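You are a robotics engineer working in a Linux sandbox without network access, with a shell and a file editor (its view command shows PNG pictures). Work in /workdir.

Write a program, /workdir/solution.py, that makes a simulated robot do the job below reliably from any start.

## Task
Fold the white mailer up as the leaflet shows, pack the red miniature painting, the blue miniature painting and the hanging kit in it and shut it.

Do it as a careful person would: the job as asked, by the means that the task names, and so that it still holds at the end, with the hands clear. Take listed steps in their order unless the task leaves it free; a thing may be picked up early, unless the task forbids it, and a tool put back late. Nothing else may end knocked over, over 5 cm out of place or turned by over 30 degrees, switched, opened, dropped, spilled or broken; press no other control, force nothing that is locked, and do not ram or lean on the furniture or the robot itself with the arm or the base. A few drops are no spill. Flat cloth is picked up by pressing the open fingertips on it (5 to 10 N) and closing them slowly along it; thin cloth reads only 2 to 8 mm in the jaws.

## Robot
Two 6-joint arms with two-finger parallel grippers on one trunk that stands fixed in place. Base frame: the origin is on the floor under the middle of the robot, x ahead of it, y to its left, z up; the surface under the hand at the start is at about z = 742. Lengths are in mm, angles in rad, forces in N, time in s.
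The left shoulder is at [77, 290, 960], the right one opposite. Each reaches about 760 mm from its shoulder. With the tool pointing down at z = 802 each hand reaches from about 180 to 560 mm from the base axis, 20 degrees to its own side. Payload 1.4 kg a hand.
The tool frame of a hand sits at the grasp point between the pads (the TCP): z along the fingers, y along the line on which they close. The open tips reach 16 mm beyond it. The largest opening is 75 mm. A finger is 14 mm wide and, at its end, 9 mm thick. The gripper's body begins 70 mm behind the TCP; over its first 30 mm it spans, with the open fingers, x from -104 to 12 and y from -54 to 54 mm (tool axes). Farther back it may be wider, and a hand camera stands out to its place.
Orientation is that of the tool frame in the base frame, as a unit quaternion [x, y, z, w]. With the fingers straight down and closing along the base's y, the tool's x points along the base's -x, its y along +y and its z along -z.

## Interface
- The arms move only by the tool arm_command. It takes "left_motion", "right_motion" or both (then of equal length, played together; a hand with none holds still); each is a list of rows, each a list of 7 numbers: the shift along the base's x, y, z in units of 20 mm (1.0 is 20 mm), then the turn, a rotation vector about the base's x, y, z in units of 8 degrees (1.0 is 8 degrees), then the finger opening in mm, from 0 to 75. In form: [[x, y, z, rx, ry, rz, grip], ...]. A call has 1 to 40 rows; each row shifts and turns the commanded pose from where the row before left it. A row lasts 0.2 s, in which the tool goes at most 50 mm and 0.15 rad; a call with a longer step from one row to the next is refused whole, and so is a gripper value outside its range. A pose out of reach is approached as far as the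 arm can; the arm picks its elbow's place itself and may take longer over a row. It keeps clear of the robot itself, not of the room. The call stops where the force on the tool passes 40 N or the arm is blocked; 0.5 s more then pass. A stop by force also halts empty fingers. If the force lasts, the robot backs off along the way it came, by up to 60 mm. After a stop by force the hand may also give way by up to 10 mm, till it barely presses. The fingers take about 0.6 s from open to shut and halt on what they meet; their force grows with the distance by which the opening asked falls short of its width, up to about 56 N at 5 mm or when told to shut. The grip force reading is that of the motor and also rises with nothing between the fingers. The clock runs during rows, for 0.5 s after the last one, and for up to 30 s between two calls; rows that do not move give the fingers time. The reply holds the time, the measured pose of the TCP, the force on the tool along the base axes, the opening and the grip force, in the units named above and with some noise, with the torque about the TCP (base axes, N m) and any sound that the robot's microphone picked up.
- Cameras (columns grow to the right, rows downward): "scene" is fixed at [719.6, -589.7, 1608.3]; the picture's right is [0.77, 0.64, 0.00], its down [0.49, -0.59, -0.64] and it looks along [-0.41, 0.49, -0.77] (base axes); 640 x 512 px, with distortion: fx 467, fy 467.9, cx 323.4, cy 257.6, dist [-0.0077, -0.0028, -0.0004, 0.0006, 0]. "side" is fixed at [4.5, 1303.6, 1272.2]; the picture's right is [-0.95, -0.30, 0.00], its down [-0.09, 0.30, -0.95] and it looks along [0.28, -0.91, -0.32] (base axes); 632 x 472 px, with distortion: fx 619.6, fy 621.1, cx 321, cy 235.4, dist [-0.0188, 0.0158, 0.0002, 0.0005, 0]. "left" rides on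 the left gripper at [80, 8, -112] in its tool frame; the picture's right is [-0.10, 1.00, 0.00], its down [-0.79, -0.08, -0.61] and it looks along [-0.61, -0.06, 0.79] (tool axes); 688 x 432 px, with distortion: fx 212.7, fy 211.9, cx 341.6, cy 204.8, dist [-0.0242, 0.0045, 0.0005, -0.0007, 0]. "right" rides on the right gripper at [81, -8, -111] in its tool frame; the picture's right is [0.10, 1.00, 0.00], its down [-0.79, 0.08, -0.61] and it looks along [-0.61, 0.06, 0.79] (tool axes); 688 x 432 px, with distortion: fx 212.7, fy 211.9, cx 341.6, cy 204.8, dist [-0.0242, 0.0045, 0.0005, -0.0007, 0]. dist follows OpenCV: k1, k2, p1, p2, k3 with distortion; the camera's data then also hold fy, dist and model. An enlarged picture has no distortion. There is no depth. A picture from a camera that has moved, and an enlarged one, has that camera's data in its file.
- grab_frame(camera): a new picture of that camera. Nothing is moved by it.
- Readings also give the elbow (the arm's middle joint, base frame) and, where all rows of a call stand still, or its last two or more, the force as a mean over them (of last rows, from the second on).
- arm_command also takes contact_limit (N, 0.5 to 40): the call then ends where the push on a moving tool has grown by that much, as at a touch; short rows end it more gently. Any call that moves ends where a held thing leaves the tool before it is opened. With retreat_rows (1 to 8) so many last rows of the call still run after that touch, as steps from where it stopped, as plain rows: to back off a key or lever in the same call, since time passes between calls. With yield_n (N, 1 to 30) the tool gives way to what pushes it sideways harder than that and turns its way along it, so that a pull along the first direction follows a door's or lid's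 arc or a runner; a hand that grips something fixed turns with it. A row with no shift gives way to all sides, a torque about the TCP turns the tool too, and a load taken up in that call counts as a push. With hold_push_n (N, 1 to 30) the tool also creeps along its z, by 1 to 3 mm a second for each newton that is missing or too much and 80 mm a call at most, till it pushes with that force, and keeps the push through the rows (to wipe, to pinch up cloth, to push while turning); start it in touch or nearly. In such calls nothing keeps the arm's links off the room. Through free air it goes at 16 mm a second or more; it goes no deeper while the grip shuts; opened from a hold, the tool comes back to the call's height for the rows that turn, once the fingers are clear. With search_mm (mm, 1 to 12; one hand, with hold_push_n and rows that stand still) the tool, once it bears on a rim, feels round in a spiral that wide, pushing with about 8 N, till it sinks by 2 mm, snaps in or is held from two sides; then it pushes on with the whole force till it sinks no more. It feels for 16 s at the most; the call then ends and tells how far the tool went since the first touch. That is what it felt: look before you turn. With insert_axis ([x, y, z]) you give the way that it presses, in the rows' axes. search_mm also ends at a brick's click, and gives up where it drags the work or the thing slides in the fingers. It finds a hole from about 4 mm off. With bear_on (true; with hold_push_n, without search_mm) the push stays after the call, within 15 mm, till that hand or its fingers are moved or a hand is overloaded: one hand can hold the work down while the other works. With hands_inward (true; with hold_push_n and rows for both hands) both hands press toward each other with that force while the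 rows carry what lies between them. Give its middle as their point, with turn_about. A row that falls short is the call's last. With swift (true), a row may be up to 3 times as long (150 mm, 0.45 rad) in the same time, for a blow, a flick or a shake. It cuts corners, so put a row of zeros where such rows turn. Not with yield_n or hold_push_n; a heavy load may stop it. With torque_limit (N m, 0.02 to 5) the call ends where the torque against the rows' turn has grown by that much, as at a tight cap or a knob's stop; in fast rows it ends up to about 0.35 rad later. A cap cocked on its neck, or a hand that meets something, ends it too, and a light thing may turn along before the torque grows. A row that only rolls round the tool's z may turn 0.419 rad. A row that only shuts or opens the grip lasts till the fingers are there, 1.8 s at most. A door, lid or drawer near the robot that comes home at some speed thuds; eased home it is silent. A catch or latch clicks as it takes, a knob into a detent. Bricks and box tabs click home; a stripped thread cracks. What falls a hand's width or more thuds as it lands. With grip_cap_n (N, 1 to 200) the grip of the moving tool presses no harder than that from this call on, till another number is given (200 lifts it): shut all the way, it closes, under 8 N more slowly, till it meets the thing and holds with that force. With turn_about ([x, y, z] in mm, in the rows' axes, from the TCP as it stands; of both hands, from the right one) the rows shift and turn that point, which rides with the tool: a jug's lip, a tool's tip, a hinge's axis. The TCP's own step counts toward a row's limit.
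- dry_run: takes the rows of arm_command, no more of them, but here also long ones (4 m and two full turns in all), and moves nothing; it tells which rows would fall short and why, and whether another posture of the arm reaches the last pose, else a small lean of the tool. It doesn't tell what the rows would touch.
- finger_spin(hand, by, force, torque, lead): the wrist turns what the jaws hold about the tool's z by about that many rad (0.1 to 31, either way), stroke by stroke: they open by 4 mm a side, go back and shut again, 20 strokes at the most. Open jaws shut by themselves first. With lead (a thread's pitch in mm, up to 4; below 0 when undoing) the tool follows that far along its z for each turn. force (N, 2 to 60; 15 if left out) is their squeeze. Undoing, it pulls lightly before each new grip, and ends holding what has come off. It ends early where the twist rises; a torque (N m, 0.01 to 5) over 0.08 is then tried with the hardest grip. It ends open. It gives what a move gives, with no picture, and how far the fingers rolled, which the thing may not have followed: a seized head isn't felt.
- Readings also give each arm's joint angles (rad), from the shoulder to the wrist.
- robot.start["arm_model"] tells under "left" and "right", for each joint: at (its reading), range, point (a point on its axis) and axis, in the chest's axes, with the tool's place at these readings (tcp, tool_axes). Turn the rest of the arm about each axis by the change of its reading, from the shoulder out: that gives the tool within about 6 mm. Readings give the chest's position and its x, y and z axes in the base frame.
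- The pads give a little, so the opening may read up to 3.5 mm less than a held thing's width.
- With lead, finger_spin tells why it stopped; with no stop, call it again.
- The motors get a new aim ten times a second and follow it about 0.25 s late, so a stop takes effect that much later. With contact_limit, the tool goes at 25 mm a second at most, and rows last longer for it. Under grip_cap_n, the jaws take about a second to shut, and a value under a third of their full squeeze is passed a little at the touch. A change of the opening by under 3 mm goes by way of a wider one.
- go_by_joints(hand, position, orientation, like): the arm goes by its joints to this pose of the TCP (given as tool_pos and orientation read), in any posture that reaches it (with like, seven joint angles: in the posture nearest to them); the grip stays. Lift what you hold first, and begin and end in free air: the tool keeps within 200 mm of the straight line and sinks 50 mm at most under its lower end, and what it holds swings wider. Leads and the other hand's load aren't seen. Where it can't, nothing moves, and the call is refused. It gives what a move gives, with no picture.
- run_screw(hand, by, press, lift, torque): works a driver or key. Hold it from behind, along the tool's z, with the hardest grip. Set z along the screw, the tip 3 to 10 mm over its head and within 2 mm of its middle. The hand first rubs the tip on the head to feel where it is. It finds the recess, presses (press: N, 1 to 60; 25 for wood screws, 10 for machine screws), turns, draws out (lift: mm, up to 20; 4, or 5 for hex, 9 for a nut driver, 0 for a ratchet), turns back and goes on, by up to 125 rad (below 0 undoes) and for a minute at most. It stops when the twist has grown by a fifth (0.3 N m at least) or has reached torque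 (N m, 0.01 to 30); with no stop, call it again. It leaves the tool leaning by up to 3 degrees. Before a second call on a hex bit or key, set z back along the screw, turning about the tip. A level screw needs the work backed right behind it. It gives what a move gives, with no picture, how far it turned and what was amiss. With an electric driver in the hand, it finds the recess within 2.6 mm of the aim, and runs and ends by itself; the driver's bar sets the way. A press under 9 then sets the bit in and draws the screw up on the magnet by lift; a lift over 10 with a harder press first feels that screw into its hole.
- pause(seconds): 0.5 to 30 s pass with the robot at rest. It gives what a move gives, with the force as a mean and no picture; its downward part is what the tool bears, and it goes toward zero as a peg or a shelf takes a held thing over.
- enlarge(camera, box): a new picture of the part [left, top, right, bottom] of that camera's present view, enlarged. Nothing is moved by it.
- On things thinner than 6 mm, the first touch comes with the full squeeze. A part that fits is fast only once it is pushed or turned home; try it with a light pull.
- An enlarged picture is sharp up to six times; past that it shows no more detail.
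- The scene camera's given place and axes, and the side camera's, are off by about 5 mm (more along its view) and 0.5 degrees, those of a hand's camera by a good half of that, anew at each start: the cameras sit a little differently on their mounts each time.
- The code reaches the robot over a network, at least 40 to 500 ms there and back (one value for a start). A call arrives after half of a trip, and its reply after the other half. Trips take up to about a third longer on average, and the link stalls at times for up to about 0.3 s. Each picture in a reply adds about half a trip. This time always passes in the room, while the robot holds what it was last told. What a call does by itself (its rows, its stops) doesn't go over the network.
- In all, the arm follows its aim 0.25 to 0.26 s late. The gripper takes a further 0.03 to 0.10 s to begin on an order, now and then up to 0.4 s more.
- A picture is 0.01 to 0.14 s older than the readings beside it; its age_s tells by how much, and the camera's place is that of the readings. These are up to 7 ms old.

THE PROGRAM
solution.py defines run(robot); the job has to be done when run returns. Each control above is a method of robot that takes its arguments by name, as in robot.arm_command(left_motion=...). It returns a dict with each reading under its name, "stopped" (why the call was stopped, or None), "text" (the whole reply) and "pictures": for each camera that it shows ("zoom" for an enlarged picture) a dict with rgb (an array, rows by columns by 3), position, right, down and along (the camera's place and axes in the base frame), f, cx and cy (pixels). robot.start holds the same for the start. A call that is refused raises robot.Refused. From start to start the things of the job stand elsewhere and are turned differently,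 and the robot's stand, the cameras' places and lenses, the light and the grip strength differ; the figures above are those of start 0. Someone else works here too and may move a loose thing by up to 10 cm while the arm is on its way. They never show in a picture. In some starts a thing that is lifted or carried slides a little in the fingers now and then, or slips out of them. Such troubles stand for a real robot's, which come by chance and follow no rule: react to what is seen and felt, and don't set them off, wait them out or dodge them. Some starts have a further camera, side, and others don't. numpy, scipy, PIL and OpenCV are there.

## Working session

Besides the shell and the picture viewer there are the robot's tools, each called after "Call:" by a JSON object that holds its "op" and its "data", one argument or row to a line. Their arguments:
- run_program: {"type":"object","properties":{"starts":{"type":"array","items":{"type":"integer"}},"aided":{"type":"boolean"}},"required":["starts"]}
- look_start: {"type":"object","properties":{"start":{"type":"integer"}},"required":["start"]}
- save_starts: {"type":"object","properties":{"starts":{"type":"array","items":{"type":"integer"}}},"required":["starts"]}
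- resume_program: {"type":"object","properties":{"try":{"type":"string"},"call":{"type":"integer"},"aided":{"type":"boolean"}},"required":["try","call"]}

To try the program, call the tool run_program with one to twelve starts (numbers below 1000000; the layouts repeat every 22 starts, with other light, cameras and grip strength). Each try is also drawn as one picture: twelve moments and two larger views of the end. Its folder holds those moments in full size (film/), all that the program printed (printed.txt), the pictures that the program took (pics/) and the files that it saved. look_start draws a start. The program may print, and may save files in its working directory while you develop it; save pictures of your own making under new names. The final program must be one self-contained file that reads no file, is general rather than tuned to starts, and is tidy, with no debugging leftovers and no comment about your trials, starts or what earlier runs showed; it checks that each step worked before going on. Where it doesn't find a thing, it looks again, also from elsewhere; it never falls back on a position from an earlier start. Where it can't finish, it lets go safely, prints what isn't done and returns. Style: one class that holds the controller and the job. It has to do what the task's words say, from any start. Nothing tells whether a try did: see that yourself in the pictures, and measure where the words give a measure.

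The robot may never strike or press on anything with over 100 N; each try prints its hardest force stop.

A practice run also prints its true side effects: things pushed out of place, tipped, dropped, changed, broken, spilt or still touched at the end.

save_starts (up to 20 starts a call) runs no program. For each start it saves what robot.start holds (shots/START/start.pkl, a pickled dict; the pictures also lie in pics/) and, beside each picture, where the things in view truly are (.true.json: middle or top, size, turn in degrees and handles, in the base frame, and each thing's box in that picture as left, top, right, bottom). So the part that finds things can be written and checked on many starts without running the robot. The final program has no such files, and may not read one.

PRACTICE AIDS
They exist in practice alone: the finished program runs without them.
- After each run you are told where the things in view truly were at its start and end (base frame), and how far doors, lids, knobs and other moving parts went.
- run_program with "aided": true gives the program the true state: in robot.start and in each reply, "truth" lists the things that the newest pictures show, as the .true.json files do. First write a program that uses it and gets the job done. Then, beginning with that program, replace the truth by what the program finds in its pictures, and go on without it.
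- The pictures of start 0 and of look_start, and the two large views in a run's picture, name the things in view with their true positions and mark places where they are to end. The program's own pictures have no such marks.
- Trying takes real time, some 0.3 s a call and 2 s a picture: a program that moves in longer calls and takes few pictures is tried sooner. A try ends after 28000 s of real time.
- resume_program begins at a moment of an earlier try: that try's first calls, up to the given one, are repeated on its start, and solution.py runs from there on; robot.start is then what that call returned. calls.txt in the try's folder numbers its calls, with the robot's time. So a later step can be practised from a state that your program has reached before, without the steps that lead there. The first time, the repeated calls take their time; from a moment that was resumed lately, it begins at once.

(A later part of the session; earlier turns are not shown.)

Call:
{"op": "run_program", "data": {
  "starts": [154,156,157,159,160,161,162,163,164,165,166,167],
  "aided": true
}}

```text
start 154: the program ran to its end; ended at 655 s after 257 calls; force stops 0; side effects: none; picture: runs/101_start154/film.png
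truly, at the start (base frame, mm): white mailer middle [410.0, -20.0, 743.0], turned -155.0 degrees; red miniature painting middle [297.0, 303.0, 750.0], turned -125.0 degrees; white mailer inside top [412.0, -24.0, 745.0], turned -155.0 degrees; blue miniature painting middle [364.0, 187.0, 750.0], turned -174.0 degrees; hanging kit middle [272.0, -393.0, 750.0], turned -174.0 degrees; white mailer front wall middle [371.0, 64.0, 743.0], turned to 0.0 degrees (shut 90.0, open 0.0); white mailer right wall top middle [256.0, -91.0, 743.0], turned to 0.0 degrees (shut 90.0, open 0.0); white mailer right outer wall middle [292.0, -75.0, 743.0], turned to -0.0 degrees (shut 90.0, open 0.0); white mailer right inner wall middle [220.0, -108.0, 743.0], turned to 0.0 degrees (shut 90.0, open 0.0); white mailer right front ear middle [267.0, 15.0, 743.0], turned to -0.0 degrees (shut 90.0, open 0.0); white mailer right back ear middle [344.0, -152.0, 743.0], turned to 0.0 degrees (shut 90.0, open 0.0); white mailer left front ear middle [477.0, 111.0, 743.0], turned to -0.0 degrees (shut 90.0, open 0.0); white mailer right lid wing middle [388.0, -233.0, 743.0], turned to 0.0 degrees (shut 90.0, open 0.0); white mailer back wall middle [449.0, -105.0, 743.0], turned to -0.0 degrees (shut 90.0, open 0.0); white mailer left outer wall middle [528.0, 34.0, 743.0], turned to -0.0 degrees (shut 90.0, open 0.0); white mailer lid middle [487.0, -188.0, 743.0], turned to -0.0 degrees (shut 90.0, open 0.0)
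truly, at the end (base frame, mm): white mailer middle [430.0, -142.0, 744.0], turned 132.0 degrees; red miniature painting middle [323.0, 402.0, 750.0], turned 161.0 degrees; white mailer inside top [427.0, -145.0, 745.0], turned 132.0 degrees; blue miniature painting middle [471.0, 407.0, 750.0], turned 162.0 degrees; hanging kit middle [331.0, -527.0, 750.0], turned 21.0 degrees; white mailer back wall middle [361.0, -204.0, 744.0], turned to -0.0 degrees (shut 90.0, open 0.0); white mailer left back ear middle [438.0, -289.0, 744.0], turned to 0.4 degrees (shut 90.0, open 0.0); white mailer left lid wing middle [366.0, -346.0, 744.0], turned to 0.3 degrees (shut 90.0, open 0.0); white mailer lid middle [292.0, -265.0, 744.0], turned to 0.0 degrees (shut 90.0, open 0.0); white mailer left outer wall middle [517.0, -239.0, 744.0], turned to 0.0 degrees (shut 90.0, open 0.0); white mailer tuck flap middle [227.0, -324.0, 744.0], turned to -0.0 degrees (shut 90.0, open 0.0); white mailer left wall top middle [543.0, -269.0, 744.0], turned to 0.0 degrees (shut 90.0, open 0.0); white mailer right back ear middle [285.0, -117.0, 744.0], turned to 0.5 degrees (shut 90.0, open 0.0); white mailer right lid wing middle [220.0, -184.0, 744.0], turned to 0.5 degrees (shut 90.0, open 0.0); white mailer front wall middle [489.0, -89.0, 771.0], turned to 50.4 degrees (shut 90.0, open 0.0); white mailer left front ear middle [565.0, -176.0, 771.0], turned to 0.5 degrees (shut 90.0, open 0.0)
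truly, parts that move: white mailer front wall turns from 90 (shut) to 0 (open) degrees: 0 at the start, 0 to 101.9 on the way, 50.4 at the end; white mailer right wall top turns from 90 (shut) to 0 (open) degrees: 0 at the start, -0.1 to 0 on the way, -0 at the end; white mailer right outer wall turns from 90 (shut) to 0 (open) degrees: -0 at the start, -0 to 0.4 on the way, 0 at the end; white mailer right inner wall turns from 90 (shut) to 0 (open) degrees: 0 at the start, -0.1 to 0 on the way, -0 at the end; white mailer right front ear turns from 90 (shut) to 0 (open) degrees: -0 at the start, -0 to 0.1 on the way, 0.1 at the end; white mailer right back ear turns from 90 (shut) to 0 (open) degrees: 0 at the start, 0 to 0.5 on the way, 0.5 at the end; white mailer left front ear turns from 90 (shut) to 0 (open) degrees: -0 at the start, -0 to 0.6 on the way, 0.5 at the end; white mailer right lid wing turns from 90 (shut) to 0 (open) degrees: 0 at the start, 0 to 0.5 on the way, 0.5 at the end

start 156: the program ran to its end; ended at 1345 s after 500 calls; force stops 0; side effects: none; picture: runs/101_start156/film.png
truly, at the start (base frame, mm): white mailer middle [421.0, -37.0, 743.0], turned -51.0 degrees; red miniature painting middle [351.0, 448.0, 750.0], turned 153.0 degrees; white mailer inside top [424.0, -35.0, 745.0], turned -51.0 degrees; blue miniature painting middle [391.0, 265.0, 750.0], turned -55.0 degrees; hanging kit middle [412.0, -292.0, 750.0], turned -116.0 degrees; white mailer left inner wall middle [290.0, 126.0, 743.0], turned to 0.0 degrees (shut 90.0, open 0.0); white mailer left wall top middle [315.0, 96.0, 743.0], turned to 0.0 degrees (shut 90.0, open 0.0); white mailer left back ear middle [421.0, 110.0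, 743.0], turned to 0.0 degrees (shut 90.0, open 0.0); white mailer left outer wall middle [340.0, 65.0, 743.0], turned to -0.0 degrees (shut 90.0, open 0.0); white mailer left lid wing middle [496.0, 163.0, 743.0], turned to 0.0 degrees (shut 90.0, open 0.0); white mailer front wall middle [349.0, -95.0, 743.0], turned to 0.0 degrees (shut 90.0, open 0.0); white mailer left front ear middle [277.0, -4.0, 743.0], turned to -0.0 degrees (shut 90.0, open 0.0); white mailer back wall middle [494.0, 21.0, 743.0], turned to -0.0 degrees (shut 90.0, open 0.0); white mailer right front ear middle [421.0, -184.0, 743.0], turned to -0.0 degrees (shut 90.0, open 0.0); white mailer lid middle [565.0, 78.0, 743.0], turned to -0.0 degrees (shut 90.0, open 0.0); white mailer right outer wall middle [502.0, -139.0, 743.0], turned to -0.0 degrees (shut 90.0, open 0.0)
truly, at the end (base frame, mm): white mailer middle [344.0, 15.0, 743.0], turned -90.0 degrees; red miniature painting middle [356.0, 21.0, 753.0], turned 94.0 degrees; white mailer inside top [348.0, 15.0, 745.0], turned -90.0 degrees; blue miniature painting middle [358.0, 23.0, 769.0], turned -90.0 degrees; hanging kit middle [359.0, 15.0, 785.0], turned 92.0 degrees; white mailer left wall top middle [344.0, 105.0, 816.0], turned to 93.1 degrees (shut 90.0, open 0.0); white mailer right wall top middle [344.0, -75.0, 816.0], turned to 93.3 degrees (shut 90.0, open 0.0); white mailer left outer wall middle [344.0, 109.0, 780.0], turned to 89.6 degrees (shut 90.0, open 0.0); white mailer left back ear middle [377.0, 105.0, 780.0], turned to 89.5 degrees (shut 90.0, open 0.0); white mailer left inner wall middle [344.0, 102.0, 780.0], turned to 86.3 degrees (shut 90.0, open 0.0); white mailer left lid wing middle [350.0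, 92.0, 788.0], turned to 100.6 degrees (shut 90.0, open 0.0); white mailer left front ear middle [311.0, 105.0, 780.0], turned to 89.5 degrees (shut 90.0, open 0.0); white mailer right outer wall middle [344.0, -78.0, 780.0], turned to 89.6 degrees (shut 90.0, open 0.0); white mailer right back ear middle [377.0, -75.0, 780.0], turned to 89.5 degrees (shut 90.0, open 0.0); white mailer right inner wall middle [344.0, -71.0, 780.0], turned to 86.2 degrees (shut 90.0, open 0.0); white mailer right lid wing middle [350.0, -61.0, 788.0], turned to 101.6 degrees (shut 90.0, open 0.0)
truly, parts that move: white mailer left inner wall turns from 90 (shut) to 0 (open) degrees: 0 at the start, -0.1 to 105.9 on the way, 86.3 at the end; white mailer left wall top turns from 90 (shut) to 0 (open) degrees: 0 at the start, 0 to 99.6 on the way, 93.1 at the end; white mailer left back ear turns from 90 (shut) to 0 (open) degrees: 0 at the start, -48.4 to 165.7 on the way, 89.5 at the end; white mailer left outer wall turns from 90 (shut) to 0 (open) degrees: -0 at the start, -0 to 90.4 on the way, 89.6 at the end; white mailer left lid wing turns from 90 (shut) to 0 (open) degrees: 0 at the start, 0 to 172 on the way, 100.6 at the end; white mailer front wall turns from 90 (shut) to 0 (open) degrees: 0 at the start, 0 to 149.3 on the way, 87 at the end; white mailer left front ear turns from 90 (shut) to 0 (open) degrees: -0 at the start, -31.5 to 172 on the way, 89.5 at the end; white mailer back wall turns from 90 (shut) to 0 (open) degrees: -0 at the start, -0 to 153.3 on the way, 87.7 at the end

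start 157: the program ran to its end; ended at 1417 s after 540 calls; force stops 0; side effects: none; picture: runs/101_start157/film.png
truly, at the start (base frame, mm): white mailer middle [451.0, -122.0, 743.0], turned 8.0 degrees; red miniature painting middle [491.0, 376.0, 750.0], turned 78.0 degrees; white mailer inside top [450.0, -118.0, 745.0], turned 8.0 degrees; blue miniature painting middle [365.0, 279.0, 750.0], turned 0.0 degrees; hanging kit middle [276.0, -240.0, 750.0], turned 81.0 degrees; white mailer left outer wall middle [322.0, -139.0, 743.0], turned to -0.0 degrees (shut 90.0, open 0.0); white mailer left front ear middle [349.0, -228.0, 743.0], turned to -0.0 degrees (shut 90.0, open 0.0); white mailer left wall top middle [283.0, -144.0, 743.0], turned to 0.0 degrees (shut 90.0, open 0.0); white mailer tuck flap middle [415.0, 148.0, 743.0], turned to -0.0 degrees (shut 90.0, open 0.0); white mailer front wall middle [463.0, -213.0, 743.0], turned to 0.0 degrees (shut 90.0, open 0.0); white mailer left inner wall middle [244.0, -149.0, 743.0], turned to 0.0 degrees (shut 90.0, open 0.0); white mailer left back ear middle [325.0, -46.0, 743.0], turned to 0.0 degrees (shut 90.0, open 0.0); white mailer left lid wing middle [319.0, 46.0, 743.0], turned to 0.0 degrees (shut 90.0, open 0.0); white mailer lid middle [427.0, 61.0, 743.0], turned to -0.0 degrees (shut 90.0, open 0.0); white mailer back wall middle [439.0, -29.0, 743.0], turned to -0.0 degrees (shut 90.0, open 0.0); white mailer right front ear middle [577.0, -197.0, 743.0], turned to -0.0 degrees (shut 90.0, open 0.0)
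truly, at the end (base frame, mm): white mailer middle [340.0, 25.0, 743.0], turned -86.0 degrees; red miniature painting middle [348.0, 27.0, 753.0], turned -83.0 degrees; white mailer inside top [344.0, 25.0, 745.0], turned -86.0 degrees; blue miniature painting middle [348.0, 27.0, 769.0], turned -86.0 degrees; hanging kit middle [354.0, 20.0, 785.0], turned 94.0 degrees; white mailer left wall top middle [334.0, 115.0, 817.0], turned to 85.2 degrees (shut 90.0, open 0.0); white mailer right wall top middle [347.0, -65.0, 817.0], turned to 85.8 degrees (shut 90.0, open 0.0); white mailer left outer wall middle [333.0, 118.0, 780.0], turned to 89.6 degrees (shut 90.0, open 0.0); white mailer left back ear middle [366.0, 117.0, 780.0], turned to 89.5 degrees (shut 90.0, open 0.0); white mailer left inner wall middle [334.0, 111.0, 781.0], turned to 94.2 degrees (shut 90.0, open 0.0); white mailer left lid wing middle [340.0, 102.0, 788.0], turned to 100.5 degrees (shut 90.0, open 0.0); white mailer right outer wall middle [348.0, -69.0, 780.0], turned to 89.6 degrees (shut 90.0, open 0.0); white mailer left front ear middle [300.0, 112.0, 780.0], turned to 89.5 degrees (shut 90.0, open 0.0); white mailer right back ear middle [380.0, -63.0, 780.0], turned to 89.5 degrees (shut 90.0, open 0.0); white mailer right inner wall middle [347.0, -62.0, 781.0], turned to 93.6 degrees (shut 90.0, open 0.0); white mailer right front ear middle [314.0, -68.0, 780.0], turned to 89.5 degrees (shut 90.0, open 0.0)
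truly, parts that move: white mailer left outer wall turns from 90 (shut) to 0 (open) degrees: -0 at the start, -0 to 90.6 on the way, 89.6 at the end; white mailer left front ear turns from 90 (shut) to 0 (open) degrees: -0 at the start, -55 to 172 on the way, 89.5 at the end; white mailer left wall top turns from 90 (shut) to 0 (open) degrees: 0 at the start, -0.1 to 98.9 on the way, 85.2 at the end; white mailer tuck flap turns from 90 (shut) to 0 (open) degrees: -0 at the start, -2.4 to 114.2 on the way, 84.7 at the end; white mailer front wall turns from 90 (shut) to 0 (open) degrees: 0 at the start, 0 to 155.7 on the way, 86.8 at the end; white mailer left inner wall turns from 90 (shut) to 0 (open) degrees: 0 at the start, 0 to 102.6 on the way, 94.2 at the end; white mailer left back ear turns from 90 (shut) to 0 (open) degrees: 0 at the start, -50.3 to 171.5 on the way, 89.5 at the end; white mailer left lid wing turns from 90 (shut) to 0 (open) degrees: 0 at the start, -0.1 to 172 on the way, 100.5 at the end

start 159: the program ran to its end; ended at 178 s after 67 calls; force stops 0; side effects: none; picture: runs/101_start159/film.png
truly, at the start (base frame, mm): white mailer middle [412.0, -175.0, 743.0], turned -17.0 degrees; red miniature painting middle [326.0, 268.0, 750.0], turned -19.0 degrees; white mailer inside top [413.0, -171.0, 745.0], turned -17.0 degrees; blue miniature painting middle [497.0, 276.0, 750.0], turned 48.0 degrees; hanging kit middle [364.0, -471.0, 750.0], turned 35.0 degrees; white mailer left front ear middle [275.0, -229.0, 743.0], turned to -0.0 degrees (shut 90.0, open 0.0); white mailer left lid wing middle [362.0, 33.0, 743.0], turned to 0.0 degrees (shut 90.0, open 0.0); white mailer front wall middle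 [385.0, -264.0, 743.0], turned to 0.0 degrees (shut 90.0, open 0.0); white mailer left outer wall middle [288.0, -137.0, 743.0], turned to -0.0 degrees (shut 90.0, open 0.0); white mailer left wall top middle [250.0, -125.0, 743.0], turned to -0.0 degrees (shut 90.0, open 0.0); white mailer left back ear middle [329.0, -54.0, 743.0], turned to 0.0 degrees (shut 90.0, open 0.0); white mailer left inner wall middle [212.0, -113.0, 743.0], turned to -0.0 degrees (shut 90.0, open 0.0); white mailer tuck flap middle [492.0, 85.0, 743.0], turned to -0.0 degrees (shut 90.0, open 0.0); white mailer lid middle [466.0, 1.0, 743.0], turned to -0.0 degrees (shut 90.0, open 0.0); white mailer right front ear middle [495.0, -296.0, 743.0], turned to -0.0 degrees (shut 90.0, open 0.0); white mailer back wall middle [440.0, -86.0, 743.0], turned to -0.0 degrees (shut 90.0, open 0.0)
truly, at the end (base frame, mm): white mailer middle [412.0, -175.0, 743.0], turned -17.0 degrees; red miniature painting middle [334.0, 386.0, 750.0], turned -22.0 degrees; white mailer inside top [413.0, -171.0, 745.0], turned -17.0 degrees; blue miniature painting middle [497.0, 276.0, 750.0], turned 48.0 degrees; hanging kit middle [364.0, -471.0, 750.0], turned 35.0 degrees; white mailer front wall middle [385.0, -264.0, 743.0], turned to 0.0 degrees (shut 90.0, open 0.0); white mailer left front ear middle [275.0, -229.0, 743.0], turned to -0.0 degrees (shut 90.0, open 0.0); white mailer right front ear middle [495.0, -296.0, 743.0], turned to -0.0 degrees (shut 90.0, open 0.0); white mailer left outer wall middle [288.0, -137.0, 743.0], turned to -0.0 degrees (shut 90.0, open 0.0); white mailer left wall top middle [250.0, -125.0, 743.0], turned to -0.0 degrees (shut 90.0, open 0.0); white mailer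 right outer wall middle [536.0, -213.0, 743.0], turned to -0.0 degrees (shut 90.0, open 0.0); white mailer tuck flap middle [492.0, 85.0, 743.0], turned to -0.0 degrees (shut 90.0, open 0.0); white mailer back wall middle [440.0, -86.0, 743.0], turned to -0.0 degrees (shut 90.0, open 0.0); white mailer left inner wall middle [212.0, -113.0, 743.0], turned to -0.0 degrees (shut 90.0, open 0.0); white mailer left lid wing middle [362.0, 33.0, 743.0], turned to 0.0 degrees (shut 90.0, open 0.0); white mailer right wall top middle [575.0, -225.0, 743.0], turned to 0.0 degrees (shut 90.0, open 0.0)
truly, parts that move: white mailer left front ear turns from 90 (shut) to 0 (open) degrees: -0 at the start, -0 to -0 on the way, -0 at the end; white mailer left lid wing turns from 90 (shut) to 0 (open) degrees: 0 at the start, 0 to 0 on the way, 0 at the end; white mailer front wall turns from 90 (shut) to 0 (open) degrees: 0 at the start, 0 to 0 on the way, 0 at the end; white mailer left outer wall turns from 90 (shut) to 0 (open) degrees: -0 at the start, -0 to -0 on the way, -0 at the end; white mailer left wall top turns from 90 (shut) to 0 (open) degrees: -0 at the start, -0 to -0 on the way, -0 at the end; white mailer left back ear turns from 90 (shut) to 0 (open) degrees: 0 at the start, 0 to 0 on the way, 0 at the end; white mailer left inner wall turns from 90 (shut) to 0 (open) degrees: -0 at the start, -0 to -0 on the way, -0 at the end; white mailer tuck flap turns from 90 (shut) to 0 (open) degrees: -0 at the start, -0 to -0 on the way, -0 at the end

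start 160: the program ran to its end; ended at 1450 s after 497 calls; force stops 0; side effects: none; picture: runs/101_start160/film.png
truly, at the start (base frame, mm): white mailer middle [425.0, -86.0, 743.0], turned -87.0 degrees; red miniature painting middle [454.0, 336.0, 750.0], turned 65.0 degrees; white mailer inside top [429.0, -86.0, 745.0], turned -87.0 degrees; blue miniature painting middle [335.0, 282.0, 750.0], turned -1.0 degrees; hanging kit middle [248.0, -191.0, 750.0], turned 111.0 degrees; white mailer front wall middle [332.0, -91.0, 743.0], turned to 0.0 degrees (shut 90.0, open 0.0); white mailer left front ear middle [327.0, 24.0, 743.0], turned to -0.0 degrees (shut 90.0, open 0.0); white mailer right front ear middle [340.0, -206.0, 743.0], turned to -0.0 degrees (shut 90.0, open 0.0); white mailer left inner wall middle [413.0, 123.0, 743.0], turned to 0.0 degrees (shut 90.0, open 0.0); white mailer left wall top middle [415.0, 84.0, 743.0], turned to 0.0 degrees (shut 90.0, open 0.0); white mailer left outer wall middle [417.0, 44.0, 743.0], turned to -0.0 degrees (shut 90.0, open 0.0); white mailer right outer wall middle [432.0, -216.0, 743.0], turned to -0.0 degrees (shut 90.0, open 0.0); white mailer back wall middle [518.0, -80.0, 743.0], turned to -0.0 degrees (shut 90.0, open 0.0); white mailer right wall top middle [435.0, -255.0, 743.0], turned to 0.0 degrees (shut 90.0, open 0.0); white mailer left back ear middle [510.0, 34.0, 743.0], turned to 0.0 degrees (shut 90.0, open 0.0); white mailer right back ear middle [523.0, -196.0, 743.0], turned to 0.0 degrees (shut 90.0, open 0.0)
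truly, at the end (base frame, mm): white mailer middle [344.0, 9.0, 743.0], turned -88.0 degrees; red miniature painting middle [353.0, 15.0, 753.0], turned -86.0 degrees; white mailer inside top [348.0, 9.0, 745.0], turned -88.0 degrees; blue miniature painting middle [353.0, 16.0, 769.0], turned -86.0 degrees; white mailer left wall top middle [341.0, 99.0, 816.0], turned to 93.2 degrees (shut 90.0, open 0.0); white mailer right wall top middle [347.0, -81.0, 817.0], turned to 89.8 degrees (shut 90.0, open 0.0); white mailer left outer wall middle [341.0, 103.0, 780.0], turned to 89.6 degrees (shut 90.0, open 0.0); white mailer left back ear middle [374.0, 100.0, 780.0], turned to 89.5 degrees (shut 90.0, open 0.0); white mailer left inner wall middle [341.0, 95.0, 780.0], turned to 86.3 degrees (shut 90.0, open 0.0); white mailer left lid wing middle [348.0, 86.0, 788.0], turned to 101.1 degrees (shut 90.0, open 0.0); white mailer left front ear middle [308.0, 98.0, 780.0], turned to 89.5 degrees (shut 90.0, open 0.0); white mailer right outer wall middle [347.0, -84.0, 780.0], turned to 89.6 degrees (shut 90.0, open 0.0); white mailer right back ear middle [380.0, -80.0, 780.0], turned to 89.5 degrees (shut 90.0, open 0.0); white mailer right inner wall middle [347.0, -77.0, 781.0], turned to 89.6 degrees (shut 90.0, open 0.0); white mailer right front ear middle [313.0, -82.0, 780.0], turned to 89.5 degrees (shut 90.0, open 0.0); white mailer right lid wing middle [353.0, -67.0, 788.0], turned to 101.2 degrees (shut 90.0, open 0.0)
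truly, parts that move: white mailer front wall turns from 90 (shut) to 0 (open) degrees: 0 at the start, 0 to 151.4 on the way, 86.3 at the end; white mailer left front ear turns from 90 (shut) to 0 (open) degrees: -0 at the start, -40 to 172 on the way, 89.5 at the end; white mailer right front ear turns from 90 (shut) to 0 (open) degrees: -0 at the start, -40 to 172 on the way, 89.5 at the end; white mailer left inner wall turns from 90 (shut) to 0 (open) degrees: 0 at the start, 0 to 109.8 on the way, 86.3 at the end; white mailer left wall top turns from 90 (shut) to 0 (open) degrees: 0 at the start, 0 to 99.2 on the way, 93.2 at the end; white mailer left outer wall turns from 90 (shut) to 0 (open) degrees: -0 at the start, -0 to 90.5 on the way, 89.6 at the end; white mailer right outer wall turns from 90 (shut) to 0 (open) degrees: -0 at the start, -0 to 90.5 on the way, 89.6 at the end; white mailer back wall turns from 90 (shut) to 0 (open) degrees: -0 at the start, -0 to 151.5 on the way, 87.4 at the end

start 161: the program ran to its end; ended at 663 s after 253 calls; force stops 0; side effects: none; picture: runs/101_start161/film.png
truly, at the start (base frame, mm): white mailer middle [417.0, -31.0, 743.0], turned -146.0 degrees; red miniature painting middle [297.0, 403.0, 750.0], turned -43.0 degrees; white mailer inside top [420.0, -35.0, 745.0], turned -146.0 degrees; blue miniature painting middle [377.0, 242.0, 750.0], turned 18.0 degrees; hanging kit middle [242.0, -261.0, 750.0], turned 58.0 degrees; white mailer right outer wall middle [310.0, -105.0, 743.0], turned to -0.0 degrees (shut 90.0, open 0.0); white mailer right wall top middle [277.0, -127.0, 743.0], turned to 0.0 degrees (shut 90.0, open 0.0); white mailer right front ear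 middle [271.0, -21.0, 743.0], turned to -0.0 degrees (shut 90.0, open 0.0); white mailer right inner wall middle [245.0, -149.0, 743.0], turned to 0.0 degrees (shut 90.0, open 0.0); white mailer right back ear middle [374.0, -172.0, 743.0], turned to 0.0 degrees (shut 90.0, open 0.0); white mailer front wall middle [365.0, 45.0, 743.0], turned to 0.0 degrees (shut 90.0, open 0.0); white mailer back wall middle [470.0, -108.0, 743.0], turned to -0.0 degrees (shut 90.0, open 0.0); white mailer right lid wing middle [431.0, -245.0, 743.0], turned to 0.0 degrees (shut 90.0, open 0.0); white mailer left front ear middle [461.0, 109.0, 743.0], turned to -0.0 degrees (shut 90.0, open 0.0); white mailer lid middle [522.0, -183.0, 743.0], turned to -0.0 degrees (shut 90.0, open 0.0); white mailer left outer wall middle [525.0, 42.0, 743.0], turned to -0.0 degrees (shut 90.0, open 0.0)
truly, at the end (base frame, mm): white mailer middle [418.0, -156.0, 744.0], turned 129.0 degrees; red miniature painting middle [297.0, 403.0, 750.0], turned -43.0 degrees; white mailer inside top [415.0, -159.0, 745.0], turned 129.0 degrees; blue miniature painting middle [475.0, 389.0, 750.0], turned -20.0 degrees; hanging kit middle [308.0, -539.0, 750.0], turned 19.0 degrees; white mailer back wall middle [346.0, -215.0, 744.0], turned to -0.0 degrees (shut 90.0, open 0.0); white mailer left back ear middle [421.0, -303.0, 744.0], turned to 0.4 degrees (shut 90.0, open 0.0); white mailer left lid wing middle [345.0, -357.0, 744.0], turned to 0.4 degrees (shut 90.0, open 0.0); white mailer lid middle [276.0, -273.0, 744.0], turned to 0.1 degrees (shut 90.0, open 0.0); white mailer left outer wall middle [501.0, -257.0, 744.0], turned to 0.0 degrees (shut 90.0, open 0.0); white mailer tuck flap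 middle [208.0, -329.0, 744.0], turned to 0.0 degrees (shut 90.0, open 0.0); white mailer left wall top middle [526.0, -287.0, 744.0], turned to -0.0 degrees (shut 90.0, open 0.0); white mailer right back ear middle [274.0, -126.0, 744.0], turned to 0.5 degrees (shut 90.0, open 0.0); white mailer right lid wing middle [207.0, -189.0, 744.0], turned to 0.4 degrees (shut 90.0, open 0.0); white mailer front wall middle [479.0, -106.0, 772.0], turned to 52.9 degrees (shut 90.0, open 0.0); white mailer left front ear middle [551.0, -196.0, 772.0], turned to 0.5 degrees (shut 90.0, open 0.0)
truly, parts that move: white mailer right outer wall turns from 90 (shut) to 0 (open) degrees: -0 at the start, -0 to 0.6 on the way, 0 at the end; white mailer right wall top turns from 90 (shut) to 0 (open) degrees: 0 at the start, -0.2 to 0 on the way, -0 at the end; white mailer right front ear turns from 90 (shut) to 0 (open) degrees: -0 at the start, -0 to 0.1 on the way, 0.1 at the end; white mailer right inner wall turns from 90 (shut) to 0 (open) degrees: 0 at the start, -0.1 to 0 on the way, -0.1 at the end; white mailer right back ear turns from 90 (shut) to 0 (open) degrees: 0 at the start, 0 to 0.5 on the way, 0.5 at the end; white mailer front wall turns from 90 (shut) to 0 (open) degrees: 0 at the start, 0 to 105.7 on the way, 52.9 at the end; white mailer back wall turns from 90 (shut) to 0 (open) degrees: -0 at the start, -0.1 to 1.3 on the way, -0 at the end; white mailer right lid wing turns from 90 (shut) to 0 (open) degrees: 0 at the start, 0 to 0.4 on the way, 0.4 at the end

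start 162: the program ran to its end; ended at 1156 s after 380 calls; force stops 0; side effects: none; picture: runs/101_start162/film.png
truly, at the start (base frame, mm): white mailer middle [463.0, 11.0, 743.0], turned -139.0 degrees; red miniature painting middle [361.0, 188.0, 750.0], turned -156.0 degrees; white mailer inside top [466.0, 8.0, 745.0], turned -139.0 degrees; blue miniature painting middle [414.0, 344.0, 750.0], turned 168.0 degrees; hanging kit middle [412.0, -268.0, 750.0], turned -175.0 degrees; white mailer left front ear middle [489.0, 156.0, 743.0], turned to -0.0 degrees (shut 90.0, open 0.0); white mailer front wall middle [402.0, 81.0, 743.0], turned to 0.0 degrees (shut 90.0, open 0.0); white mailer right inner wall middle [306.0, -127.0, 743.0], turned to 0.0 degrees (shut 90.0, open 0.0); white mailer right wall top middle [336.0, -101.0, 743.0], turned to 0.0 degrees (shut 90.0, open 0.0); white mailer right front ear middle [316.0, 4.0, 743.0], turned to -0.0 degrees (shut 90.0, open 0.0); white mailer right outer wall middle [365.0, -75.0, 743.0], turned to -0.0 degrees (shut 90.0, open 0.0); white mailer right back ear middle [437.0, -134.0, 743.0], turned to 0.0 degrees (shut 90.0, open 0.0); white mailer left outer wall middle [561.0, 97.0, 743.0], turned to -0.0 degrees (shut 90.0, open 0.0); white mailer left wall top middle [591.0, 123.0, 743.0], turned to 0.0 degrees (shut 90.0, open 0.0); white mailer left inner wall middle [620.0, 149.0, 743.0], turned to 0.0 degrees (shut 90.0, open 0.0); white mailer back wall middle [525.0, -59.0, 743.0], turned to -0.0 degrees (shut 90.0, open 0.0)
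truly, at the end (base frame, mm): white mailer middle [423.0, -143.0, 800.0], turned -85.0 degrees; red miniature painting middle [430.0, -6.0, 750.0], turned 93.0 degrees; white mailer inside top [425.0, -143.0, 796.0], turned -85.0 degrees; blue miniature painting middle [414.0, 344.0, 750.0], turned 168.0 degrees; hanging kit middle [323.0, -532.0, 750.0], turned -160.0 degrees; white mailer right front ear middle [468.0, -230.0, 833.0], turned to 89.5 degrees (shut 90.0, open 0.0); white mailer front wall middle [459.0, -140.0, 858.0], turned to 87.0 degrees (shut 90.0, open 0.0); white mailer right outer wall middle [468.0, -233.0, 800.0], turned to 89.6 degrees (shut 90.0, open 0.0); white mailer right inner wall middle [468.0, -226.0, 800.0], turned to 91.8 degrees (shut 90.0, open 0.0); white mailer left front ear middle [451.0, -50.0, 833.0], turned to 89.7 degrees (shut 90.0, open 0.0); white mailer back wall middle [459.0, -140.0, 744.0], turned to 90.1 degrees (shut 90.0, open 0.0); white mailer left inner wall middle [452.0, -54.0, 800.0], turned to 86.0 degrees (shut 90.0, open 0.0); white mailer left outer wall middle [451.0, -47.0, 800.0], turned to 89.6 degrees (shut 90.0, open 0.0); white mailer right lid wing middle [560.0, -240.0, 744.0], turned to 0.4 degrees (shut 90.0, open 0.0); white mailer left wall top middle [487.0, -47.0, 800.0], turned to 93.4 degrees (shut 90.0, open 0.0); white mailer left back ear middle [450.0, -51.0, 769.0], turned to 89.8 degrees (shut 90.0, open 0.0)
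truly, parts that move: white mailer left front ear turns from 90 (shut) to 0 (open) degrees: -0 at the start, -35 to 172 on the way, 89.7 at the end; white mailer front wall turns from 90 (shut) to 0 (open) degrees: 0 at the start, 0 to 150.1 on the way, 87 at the end; white mailer right inner wall turns from 90 (shut) to 0 (open) degrees: 0 at the start, -0.1 to 110.2 on the way, 91.8 at the end; white mailer right wall top turns from 90 (shut) to 0 (open) degrees: 0 at the start, -0.1 to 99.2 on the way, 87.6 at the end; white mailer right front ear turns from 90 (shut) to 0 (open) degrees: -0 at the start, -35 to 172 on the way, 89.5 at the end; white mailer right outer wall turns from 90 (shut) to 0 (open) degrees: -0 at the start, -0 to 90.4 on the way, 89.6 at the end; white mailer right back ear turns from 90 (shut) to 0 (open) degrees: 0 at the start, -41.8 to 171.2 on the way, 89.5 at the end; white mailer left outer wall turns from 90 (shut) to 0 (open) degrees: -0 at the start, -0 to 90.5 on the way, 89.6 at the end

start 163: the program ran to its end; ended at 1422 s after 506 calls; force stops 1, the hardest at 40 N; side effects: none; picture: runs/101_start163/film.png
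truly, at the start (base frame, mm): white mailer middle [394.0, -39.0, 743.0], turned -98.0 degrees; red miniature painting middle [301.0, 309.0, 750.0], turned -129.0 degrees; white mailer inside top [398.0, -40.0, 745.0], turned -98.0 degrees; blue miniature painting middle [515.0, 248.0, 750.0], turned 117.0 degrees; hanging kit middle [322.0, -480.0, 750.0], turned 164.0 degrees; white mailer left front ear middle [320.0, 88.0, 743.0], turned to -0.0 degrees (shut 90.0, open 0.0); white mailer left outer wall middle [413.0, 90.0, 743.0], turned to -0.0 degrees (shut 90.0, open 0.0); white mailer left wall top middle [418.0, 129.0, 743.0], turned to 0.0 degrees (shut 90.0, open 0.0); white mailer left inner wall middle [424.0, 168.0, 743.0], turned to 0.0 degrees (shut 90.0, open 0.0); white mailer front wall middle [303.0, -26.0, 743.0], turned to 0.0 degrees (shut 90.0, open 0.0); white mailer right front ear middle [288.0, -140.0, 743.0], turned to -0.0 degrees (shut 90.0, open 0.0); white mailer right outer wall middle [376.0, -168.0, 743.0], turned to -0.0 degrees (shut 90.0, open 0.0); white mailer left back ear middle [501.0, 62.0, 743.0], turned to 0.0 degrees (shut 90.0, open 0.0); white mailer right wall top middle [371.0, -207.0, 743.0], turned to 0.0 degrees (shut 90.0, open 0.0); white mailer right inner wall middle [365.0, -246.0, 743.0], turned to 0.0 degrees (shut 90.0, open 0.0); white mailer back wall middle [487.0, -52.0, 743.0], turned to -0.0 degrees (shut 90.0, open 0.0)
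truly, at the end (base frame, mm): white mailer middle [354.0, 7.0, 743.0], turned -92.0 degrees; red miniature painting middle [364.0, 12.0, 753.0], turned 89.0 degrees; white mailer inside top [358.0, 7.0, 745.0], turned -92.0 degrees; blue miniature painting middle [364.0, 16.0, 769.0], turned 90.0 degrees; hanging kit middle [363.0, 2.0, 785.0], turned -92.0 degrees; white mailer left wall top middle [357.0, 97.0, 817.0], turned to 81.1 degrees (shut 90.0, open 0.0); white mailer right wall top middle [351.0, -83.0, 816.0], turned to 91.7 degrees (shut 90.0, open 0.0); white mailer left outer wall middle [357.0, 101.0, 780.0], turned to 89.7 degrees (shut 90.0, open 0.0); white mailer left inner wall middle [357.0, 94.0, 782.0], turned to 98.3 degrees (shut 90.0, open 0.0); white mailer left front ear middle [324.0, 98.0, 780.0], turned to 89.5 degrees (shut 90.0, open 0.0); white mailer left back ear middle [390.0, 96.0, 780.0], turned to 89.5 degrees (shut 90.0, open 0.0); white mailer right outer wall middle [351.0, -86.0, 780.0], turned to 89.6 degrees (shut 90.0, open 0.0); white mailer left lid wing middle [364.0, 84.0, 788.0], turned to 101.0 degrees (shut 90.0, open 0.0); white mailer right back ear middle [384.0, -84.0, 780.0], turned to 89.5 degrees (shut 90.0, open 0.0); white mailer right inner wall middle [351.0, -79.0, 780.0], turned to 87.7 degrees (shut 90.0, open 0.0); white mailer right lid wing middle [359.0, -70.0, 787.0], turned to 100.9 degrees (shut 90.0, open 0.0)
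truly, parts that move: white mailer left front ear turns from 90 (shut) to 0 (open) degrees: -0 at the start, -34.6 to 172 on the way, 89.5 at the end; white mailer left outer wall turns from 90 (shut) to 0 (open) degrees: -0 at the start, -0 to 90.5 on the way, 89.7 at the end; white mailer left wall top turns from 90 (shut) to 0 (open) degrees: 0 at the start, 0 to 99.5 on the way, 81.1 at the end; white mailer left inner wall turns from 90 (shut) to 0 (open) degrees: 0 at the start, -0.1 to 109.9 on the way, 98.3 at the end; white mailer front wall turns from 90 (shut) to 0 (open) degrees: 0 at the start, 0 to 150.2 on the way, 86.9 at the end; white mailer right front ear turns from 90 (shut) to 0 (open) degrees: -0 at the start, -34.6 to 172 on the way, 89.5 at the end; white mailer right outer wall turns from 90 (shut) to 0 (open) degrees: -0 at the start, -0.2 to 90.5 on the way, 89.6 at the end; white mailer left back ear turns from 90 (shut) to 0 (open) degrees: 0 at the start, -38.3 to 166.6 on the way, 89.5 at the end

start 164: the program ran to its end; ended at 1447 s after 521 calls; force stops 1, the hardest at 40 N; side effects: none; picture: runs/101_start164/film.png
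truly, at the start (base frame, mm): white mailer middle [415.0, 164.0, 743.0], turned -131.0 degrees; red miniature painting middle [348.0, 385.0, 750.0], turned -162.0 degrees; white mailer inside top [418.0, 161.0, 745.0], turned -131.0 degrees; blue miniature painting middle [232.0, 307.0, 750.0], turned -86.0 degrees; hanging kit middle [310.0, -131.0, 750.0], turned -118.0 degrees; white mailer right inner wall middle [280.0, 5.0, 743.0], turned to 0.0 degrees (shut 90.0, open 0.0); white mailer right wall top middle [305.0, 35.0, 743.0], turned to 0.0 degrees (shut 90.0, open 0.0); white mailer right outer wall middle [331.0, 65.0, 743.0], turned to -0.0 degrees (shut 90.0, open 0.0); white mailer right front ear middle [271.0, 136.0, 743.0], turned to -0.0 degrees (shut 90.0, open 0.0); white mailer right back ear middle [410.0, 17.0, 743.0], turned to 0.0 degrees (shut 90.0, open 0.0); white mailer left front ear middle [421.0, 311.0, 743.0], turned to -0.0 degrees (shut 90.0, open 0.0); white mailer right lid wing middle [484.0, -39.0, 743.0], turned to 0.0 degrees (shut 90.0, open 0.0); white mailer front wall middle [345.0, 224.0, 743.0], turned to 0.0 degrees (shut 90.0, open 0.0); white mailer back wall middle [486.0, 103.0, 743.0], turned to -0.0 degrees (shut 90.0, open 0.0); white mailer left outer wall middle [500.0, 263.0, 743.0], turned to -0.0 degrees (shut 90.0, open 0.0); white mailer left wall top middle [526.0, 293.0, 743.0], turned to 0.0 degrees (shut 90.0, open 0.0)
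truly, at the end (base frame, mm): white mailer middle [333.0, 6.0, 743.0], turned -90.0 degrees; red miniature painting middle [350.0, 14.0, 753.0], turned 90.0 degrees; white mailer inside top [337.0, 6.0, 745.0], turned -90.0 degrees; blue miniature painting middle [308.0, 40.0, 763.0], turned -90.0 degrees; hanging kit middle [363.0, 7.0, 769.0], turned -92.0 degrees; white mailer right wall top middle [333.0, -85.0, 816.0], turned to 93.0 degrees (shut 90.0, open 0.0); white mailer left wall top middle [333.0, 96.0, 816.0], turned to 92.9 degrees (shut 90.0, open 0.0); white mailer right outer wall middle [333.0, -88.0, 780.0], turned to 89.6 degrees (shut 90.0, open 0.0); white mailer right back ear middle [365.0, -85.0, 779.0], turned to 89.5 degrees (shut 90.0, open 0.0); white mailer left outer wall middle [333.0, 99.0, 780.0], turned to 89.6 degrees (shut 90.0, open 0.0); white mailer right lid wing middle [337.0, -71.0, 791.0], turned to 101.0 degrees (shut 90.0, open 0.0); white mailer right inner wall middle [333.0, -81.0, 780.0], turned to 86.5 degrees (shut 90.0, open 0.0); white mailer left lid wing middle [337.0, 85.0, 790.0], turned to 95.2 degrees (shut 90.0, open 0.0); white mailer left back ear middle [365.0, 96.0, 779.0], turned to 89.5 degrees (shut 90.0, open 0.0); white mailer right front ear middle [300.0, -85.0, 780.0], turned to 89.5 degrees (shut 90.0, open 0.0); white mailer left inner wall middle [333.0, 92.0, 780.0], turned to 86.6 degrees (shut 90.0, open 0.0)
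truly, parts that move: white mailer right inner wall turns from 90 (shut) to 0 (open) degrees: 0 at the start, 0 to 104.3 on the way, 86.5 at the end; white mailer right wall top turns from 90 (shut) to 0 (open) degrees: 0 at the start, 0 to 94.8 on the way, 93 at the end; white mailer right outer wall turns from 90 (shut) to 0 (open) degrees: -0 at the start, -0 to 90.4 on the way, 89.6 at the end; white mailer right front ear turns from 90 (shut) to 0 (open) degrees: -0 at the start, -52.5 to 172 on the way, 89.5 at the end; white mailer right back ear turns from 90 (shut) to 0 (open) degrees: 0 at the start, -49.9 to 172 on the way, 89.5 at the end; white mailer left front ear turns from 90 (shut) to 0 (open) degrees: -0 at the start, -52.5 to 172 on the way, 89.5 at the end; white mailer right lid wing turns from 90 (shut) to 0 (open) degrees: 0 at the start, -0.6 to 172 on the way, 101 at the end; white mailer front wall turns from 90 (shut) to 0 (open) degrees: 0 at the start, 0 to 154.9 on the way, 87.9 at the end

start 165: the program ran to its end; ended at 1347 s after 527 calls; force stops 0; side effects: none; picture: runs/101_start165/film.png
truly, at the start (base frame, mm): white mailer middle [418.0, 12.0, 743.0], turned -104.0 degrees; red miniature painting middle [507.0, 312.0, 750.0], turned -134.0 degrees; white mailer inside top [422.0, 11.0, 745.0], turned -104.0 degrees; blue miniature painting middle [572.0, 193.0, 750.0], turned -17.0 degrees; hanging kit middle [402.0, -290.0, 750.0], turned 173.0 degrees; white mailer right front ear middle [301.0, -78.0, 743.0], turned to -0.0 degrees (shut 90.0, open 0.0); white mailer front wall middle [328.0, 34.0, 743.0], turned to 0.0 degrees (shut 90.0, open 0.0); white mailer right outer wall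 middle [387.0, -114.0, 743.0], turned to -0.0 degrees (shut 90.0, open 0.0); white mailer right wall top middle [377.0, -153.0, 743.0], turned to 0.0 degrees (shut 90.0, open 0.0); white mailer right inner wall middle [368.0, -191.0, 743.0], turned to 0.0 degrees (shut 90.0, open 0.0); white mailer right back ear middle [479.0, -122.0, 743.0], turned to 0.0 degrees (shut 90.0, open 0.0); white mailer left front ear middle [356.0, 146.0, 743.0], turned to -0.0 degrees (shut 90.0, open 0.0); white mailer back wall middle [508.0, -11.0, 743.0], turned to -0.0 degrees (shut 90.0, open 0.0); white mailer left outer wall middle [449.0, 138.0, 743.0], turned to -0.0 degrees (shut 90.0, open 0.0); white mailer right lid wing middle [570.0, -138.0, 743.0], turned to 0.0 degrees (shut 90.0, open 0.0); white mailer left wall top middle [458.0, 177.0, 743.0], turned to 0.0 degrees (shut 90.0, open 0.0)
truly, at the end (base frame, mm): white mailer middle [335.0, 6.0, 743.0], turned -90.0 degrees; red miniature painting middle [343.0, 11.0, 753.0], turned 92.0 degrees; white mailer inside top [339.0, 6.0, 745.0], turned -90.0 degrees; blue miniature painting middle [345.0, 13.0, 769.0], turned -88.0 degrees; hanging kit middle [344.0, 4.0, 785.0], turned -88.0 degrees; white mailer left wall top middle [334.0, 96.0, 817.0], turned to 87.1 degrees (shut 90.0, open 0.0); white mailer right wall top middle [335.0, -85.0, 817.0], turned to 83.8 degrees (shut 90.0, open 0.0); white mailer left outer wall middle [334.0, 99.0, 780.0], turned to 89.6 degrees (shut 90.0, open 0.0); white mailer left back ear middle [367.0, 96.0, 780.0], turned to 89.5 degrees (shut 90.0, open 0.0); white mailer left inner wall middle [334.0, 92.0, 781.0], turned to 92.3 degrees (shut 90.0, open 0.0); white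 mailer left lid wing middle [341.0, 83.0, 788.0], turned to 100.3 degrees (shut 90.0, open 0.0); white mailer left front ear middle [301.0, 96.0, 780.0], turned to 89.5 degrees (shut 90.0, open 0.0); white mailer right outer wall middle [335.0, -88.0, 780.0], turned to 89.6 degrees (shut 90.0, open 0.0); white mailer right back ear middle [368.0, -84.0, 780.0], turned to 89.5 degrees (shut 90.0, open 0.0); white mailer right inner wall middle [335.0, -81.0, 781.0], turned to 95.6 degrees (shut 90.0, open 0.0); white mailer right front ear middle [302.0, -85.0, 780.0], turned to 89.5 degrees (shut 90.0, open 0.0)
truly, parts that move: white mailer right front ear turns from 90 (shut) to 0 (open) degrees: -0 at the start, -48.3 to 172 on the way, 89.5 at the end; white mailer front wall turns from 90 (shut) to 0 (open) degrees: 0 at the start, 0 to 153.7 on the way, 86.8 at the end; white mailer right outer wall turns from 90 (shut) to 0 (open) degrees: -0 at the start, -0 to 90.4 on the way, 89.6 at the end; white mailer right wall top turns from 90 (shut) to 0 (open) degrees: 0 at the start, 0 to 98.9 on the way, 83.8 at the end; white mailer right inner wall turns from 90 (shut) to 0 (open) degrees: 0 at the start, -0.1 to 109.8 on the way, 95.6 at the end; white mailer right back ear turns from 90 (shut) to 0 (open) degrees: 0 at the start, -43.8 to 170.2 on the way, 89.5 at the end; white mailer left front ear turns from 90 (shut) to 0 (open) degrees: -0 at the start, -48.3 to 172 on the way, 89.5 at the end; white mailer back wall turns from 90 (shut) to 0 (open) degrees: -0 at the start, -0 to 152 on the way, 87.5 at the end

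start 166: the program ran to its end; ended at 667 s after 254 calls; force stops 0; side effects: none; picture: runs/101_start166/film.png
truly, at the start (base frame, mm): white mailer middle [367.0, -36.0, 743.0], turned 54.0 degrees; red miniature painting middle [363.0, 253.0, 750.0], turned 96.0 degrees; white mailer inside top [364.0, -34.0, 745.0], turned 54.0 degrees; blue miniature painting middle [252.0, 287.0, 750.0], turned -49.0 degrees; hanging kit middle [329.0, -293.0, 750.0], turned -129.0 degrees; white mailer left outer wall middle [292.0, -142.0, 743.0], turned to -0.0 degrees (shut 90.0, open 0.0); white mailer right lid wing middle [281.0, 160.0, 743.0], turned to 0.0 degrees (shut 90.0, open 0.0); white mailer left wall top middle [268.0, -174.0, 743.0], turned to 0.0 degrees (shut 90.0, open 0.0); white mailer left front ear middle [375.0, -183.0, 743.0], turned to -0.0 degrees (shut 90.0, open 0.0); white mailer left back ear middle [226.0, -76.0, 743.0], turned to 0.0 degrees (shut 90.0, open 0.0); white mailer right back ear middle [360.0, 111.0, 743.0], turned to 0.0 degrees (shut 90.0, open 0.0); white mailer front wall middle [443.0, -90.0, 743.0], turned to 0.0 degrees (shut 90.0, open 0.0); white mailer left inner wall middle [246.0, -206.0, 743.0], turned to 0.0 degrees (shut 90.0, open 0.0); white mailer back wall middle [291.0, 18.0, 743.0], turned to -0.0 degrees (shut 90.0, open 0.0); white mailer right wall top middle [466.0, 102.0, 743.0], turned to 0.0 degrees (shut 90.0, open 0.0); white mailer right inner wall middle [489.0, 134.0, 743.0], turned to 0.0 degrees (shut 90.0, open 0.0)
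truly, at the end (base frame, mm): white mailer middle [434.0, -140.0, 744.0], turned 132.0 degrees; red miniature painting middle [316.0, 405.0, 750.0], turned 161.0 degrees; white mailer inside top [431.0, -142.0, 745.0], turned 132.0 degrees; blue miniature painting middle [469.0, 407.0, 750.0], turned -18.0 degrees; hanging kit middle [343.0, -525.0, 750.0], turned -159.0 degrees; white mailer back wall middle [364.0, -201.0, 744.0], turned to -0.0 degrees (shut 90.0, open 0.0); white mailer left back ear middle [442.0, -287.0, 744.0], turned to 0.3 degrees (shut 90.0, open 0.0); white mailer left lid wing middle [369.0, -343.0, 744.0], turned to 0.3 degrees (shut 90.0, open 0.0); white mailer lid middle [296.0, -262.0, 744.0], turned to 0.0 degrees (shut 90.0, open 0.0); white mailer left outer wall middle [520.0, -237.0, 744.0], turned to 0.0 degrees (shut 90.0, open 0.0); white mailer tuck flap middle [230.0, -320.0, 744.0], turned to 0.0 degrees (shut 90.0, open 0.0); white mailer left wall top middle [547.0, -267.0, 744.0], turned to 0.0 degrees (shut 90.0, open 0.0); white mailer right back ear middle [289.0, -114.0, 744.0], turned to 0.5 degrees (shut 90.0, open 0.0); white mailer right lid wing middle [224.0, -180.0, 744.0], turned to 0.5 degrees (shut 90.0, open 0.0); white mailer front wall middle [493.0, -88.0, 773.0], turned to 53.6 degrees (shut 90.0, open 0.0); white mailer left front ear middle [568.0, -175.0, 772.0], turned to 0.0 degrees (shut 90.0, open 0.0)
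truly, parts that move: white mailer left outer wall turns from 90 (shut) to 0 (open) degrees: -0 at the start, -0 to 0.3 on the way, 0 at the end; white mailer right lid wing turns from 90 (shut) to 0 (open) degrees: 0 at the start, 0 to 0.5 on the way, 0.5 at the end; white mailer left wall top turns from 90 (shut) to 0 (open) degrees: 0 at the start, 0 to 0 on the way, 0 at the end; white mailer left front ear turns from 90 (shut) to 0 (open) degrees: -0 at the start, -0 to -0 on the way, 0 at the end; white mailer left back ear turns from 90 (shut) to 0 (open) degrees: 0 at the start, 0 to 0.3 on the way, 0.3 at the end; white mailer right back ear turns from 90 (shut) to 0 (open) degrees: 0 at the start, 0 to 0.5 on the way, 0.5 at the end; white mailer front wall turns from 90 (shut) to 0 (open) degrees: 0 at the start, 0 to 109.3 on the way, 53.6 at the end; white mailer left inner wall turns from 90 (shut) to 0 (open) degrees: 0 at the start, 0 to 0 on the way, 0 at the end

start 167: the program ran to its end; ended at 1296 s after 475 calls; force stops 0; side effects: none; picture: runs/101_start167/film.png
truly, at the start (base frame, mm): white mailer middle [454.0, -42.0, 743.0], turned -140.0 degrees; red miniature painting middle [376.0, 194.0, 750.0], turned -131.0 degrees; white mailer inside top [457.0, -45.0, 745.0], turned -140.0 degrees; blue miniature painting middle [357.0, 354.0, 750.0], turned 66.0 degrees; hanging kit middle [377.0, -231.0, 750.0], turned -50.0 degrees; white mailer right wall top middle [325.0, -152.0, 743.0], turned to 0.0 degrees (shut 90.0, open 0.0); white mailer right inner wall middle [295.0, -177.0, 743.0], turned to 0.0 degrees (shut 90.0, open 0.0); white mailer right outer wall middle [355.0, -126.0, 743.0],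 turned to -0.0 degrees (shut 90.0, open 0.0); white mailer right front ear middle [307.0, -46.0, 743.0], turned to -0.0 degrees (shut 90.0, open 0.0); white mailer right back ear middle [425.0, -186.0, 743.0], turned to 0.0 degrees (shut 90.0, open 0.0); white mailer front wall middle [394.0, 29.0, 743.0], turned to 0.0 degrees (shut 90.0, open 0.0); white mailer left front ear middle [483.0, 102.0, 743.0], turned to -0.0 degrees (shut 90.0, open 0.0); white mailer back wall middle [514.0, -113.0, 743.0], turned to -0.0 degrees (shut 90.0, open 0.0); white mailer right lid wing middle [490.0, -253.0, 743.0], turned to 0.0 degrees (shut 90.0, open 0.0); white mailer left outer wall middle [554.0, 42.0, 743.0], turned to -0.0 degrees (shut 90.0, open 0.0); white mailer lid middle [573.0, -183.0, 743.0], turned to -0.0 degrees (shut 90.0, open 0.0)
truly, at the end (base frame, mm): white mailer middle [351.0, 6.0, 743.0], turned -91.0 degrees; red miniature painting middle [361.0, 9.0, 753.0], turned 89.0 degrees; white mailer inside top [355.0, 6.0, 745.0], turned -91.0 degrees; blue miniature painting middle [361.0, 14.0, 769.0], turned -87.0 degrees; hanging kit middle [359.0, 4.0, 785.0], turned -86.0 degrees; white mailer left wall top middle [353.0, 96.0, 816.0], turned to 90.6 degrees (shut 90.0, open 0.0); white mailer right wall top middle [350.0, -84.0, 817.0], turned to 89.2 degrees (shut 90.0, open 0.0); white mailer left outer wall middle [353.0, 100.0, 780.0], turned to 89.6 degrees (shut 90.0, open 0.0); white mailer left back ear middle [386.0, 96.0, 780.0], turned to 89.5 degrees (shut 90.0, open 0.0); white mailer left inner wall middle [353.0, 93.0, 781.0], turned to 88.9 degrees (shut 90.0, open 0.0); white mailer left lid wing middle [359.0, 83.0, 788.0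], turned to 101.0 degrees (shut 90.0, open 0.0); white mailer left front ear middle [320.0, 97.0, 780.0], turned to 89.5 degrees (shut 90.0, open 0.0); white mailer right outer wall middle [350.0, -87.0, 780.0], turned to 89.6 degrees (shut 90.0, open 0.0); white mailer right back ear middle [383.0, -85.0, 780.0], turned to 89.5 degrees (shut 90.0, open 0.0); white mailer right inner wall middle [350.0, -80.0, 781.0], turned to 90.3 degrees (shut 90.0, open 0.0); white mailer right front ear middle [317.0, -84.0, 780.0], turned to 89.5 degrees (shut 90.0, open 0.0)
truly, parts that move: white mailer right wall top turns from 90 (shut) to 0 (open) degrees: 0 at the start, 0 to 99.2 on the way, 89.2 at the end; white mailer right inner wall turns from 90 (shut) to 0 (open) degrees: 0 at the start, 0 to 103.4 on the way, 90.3 at the end; white mailer right outer wall turns from 90 (shut) to 0 (open) degrees: -0 at the start, -0 to 90.5 on the way, 89.6 at the end; white mailer right front ear turns from 90 (shut) to 0 (open) degrees: -0 at the start, -41.1 to 172 on the way, 89.5 at the end; white mailer right back ear turns from 90 (shut) to 0 (open) degrees: 0 at the start, -47.6 to 172 on the way, 89.5 at the end; white mailer front wall turns from 90 (shut) to 0 (open) degrees: 0 at the start, 0 to 151.8 on the way, 86.9 at the end; white mailer left front ear turns from 90 (shut) to 0 (open) degrees: -0 at the start, -41.1 to 172 on the way, 89.5 at the end; white mailer back wall turns from 90 (shut) to 0 (open) degrees: -0 at the start, -0.1 to 153.1 on the way, 87.3 at the end
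```

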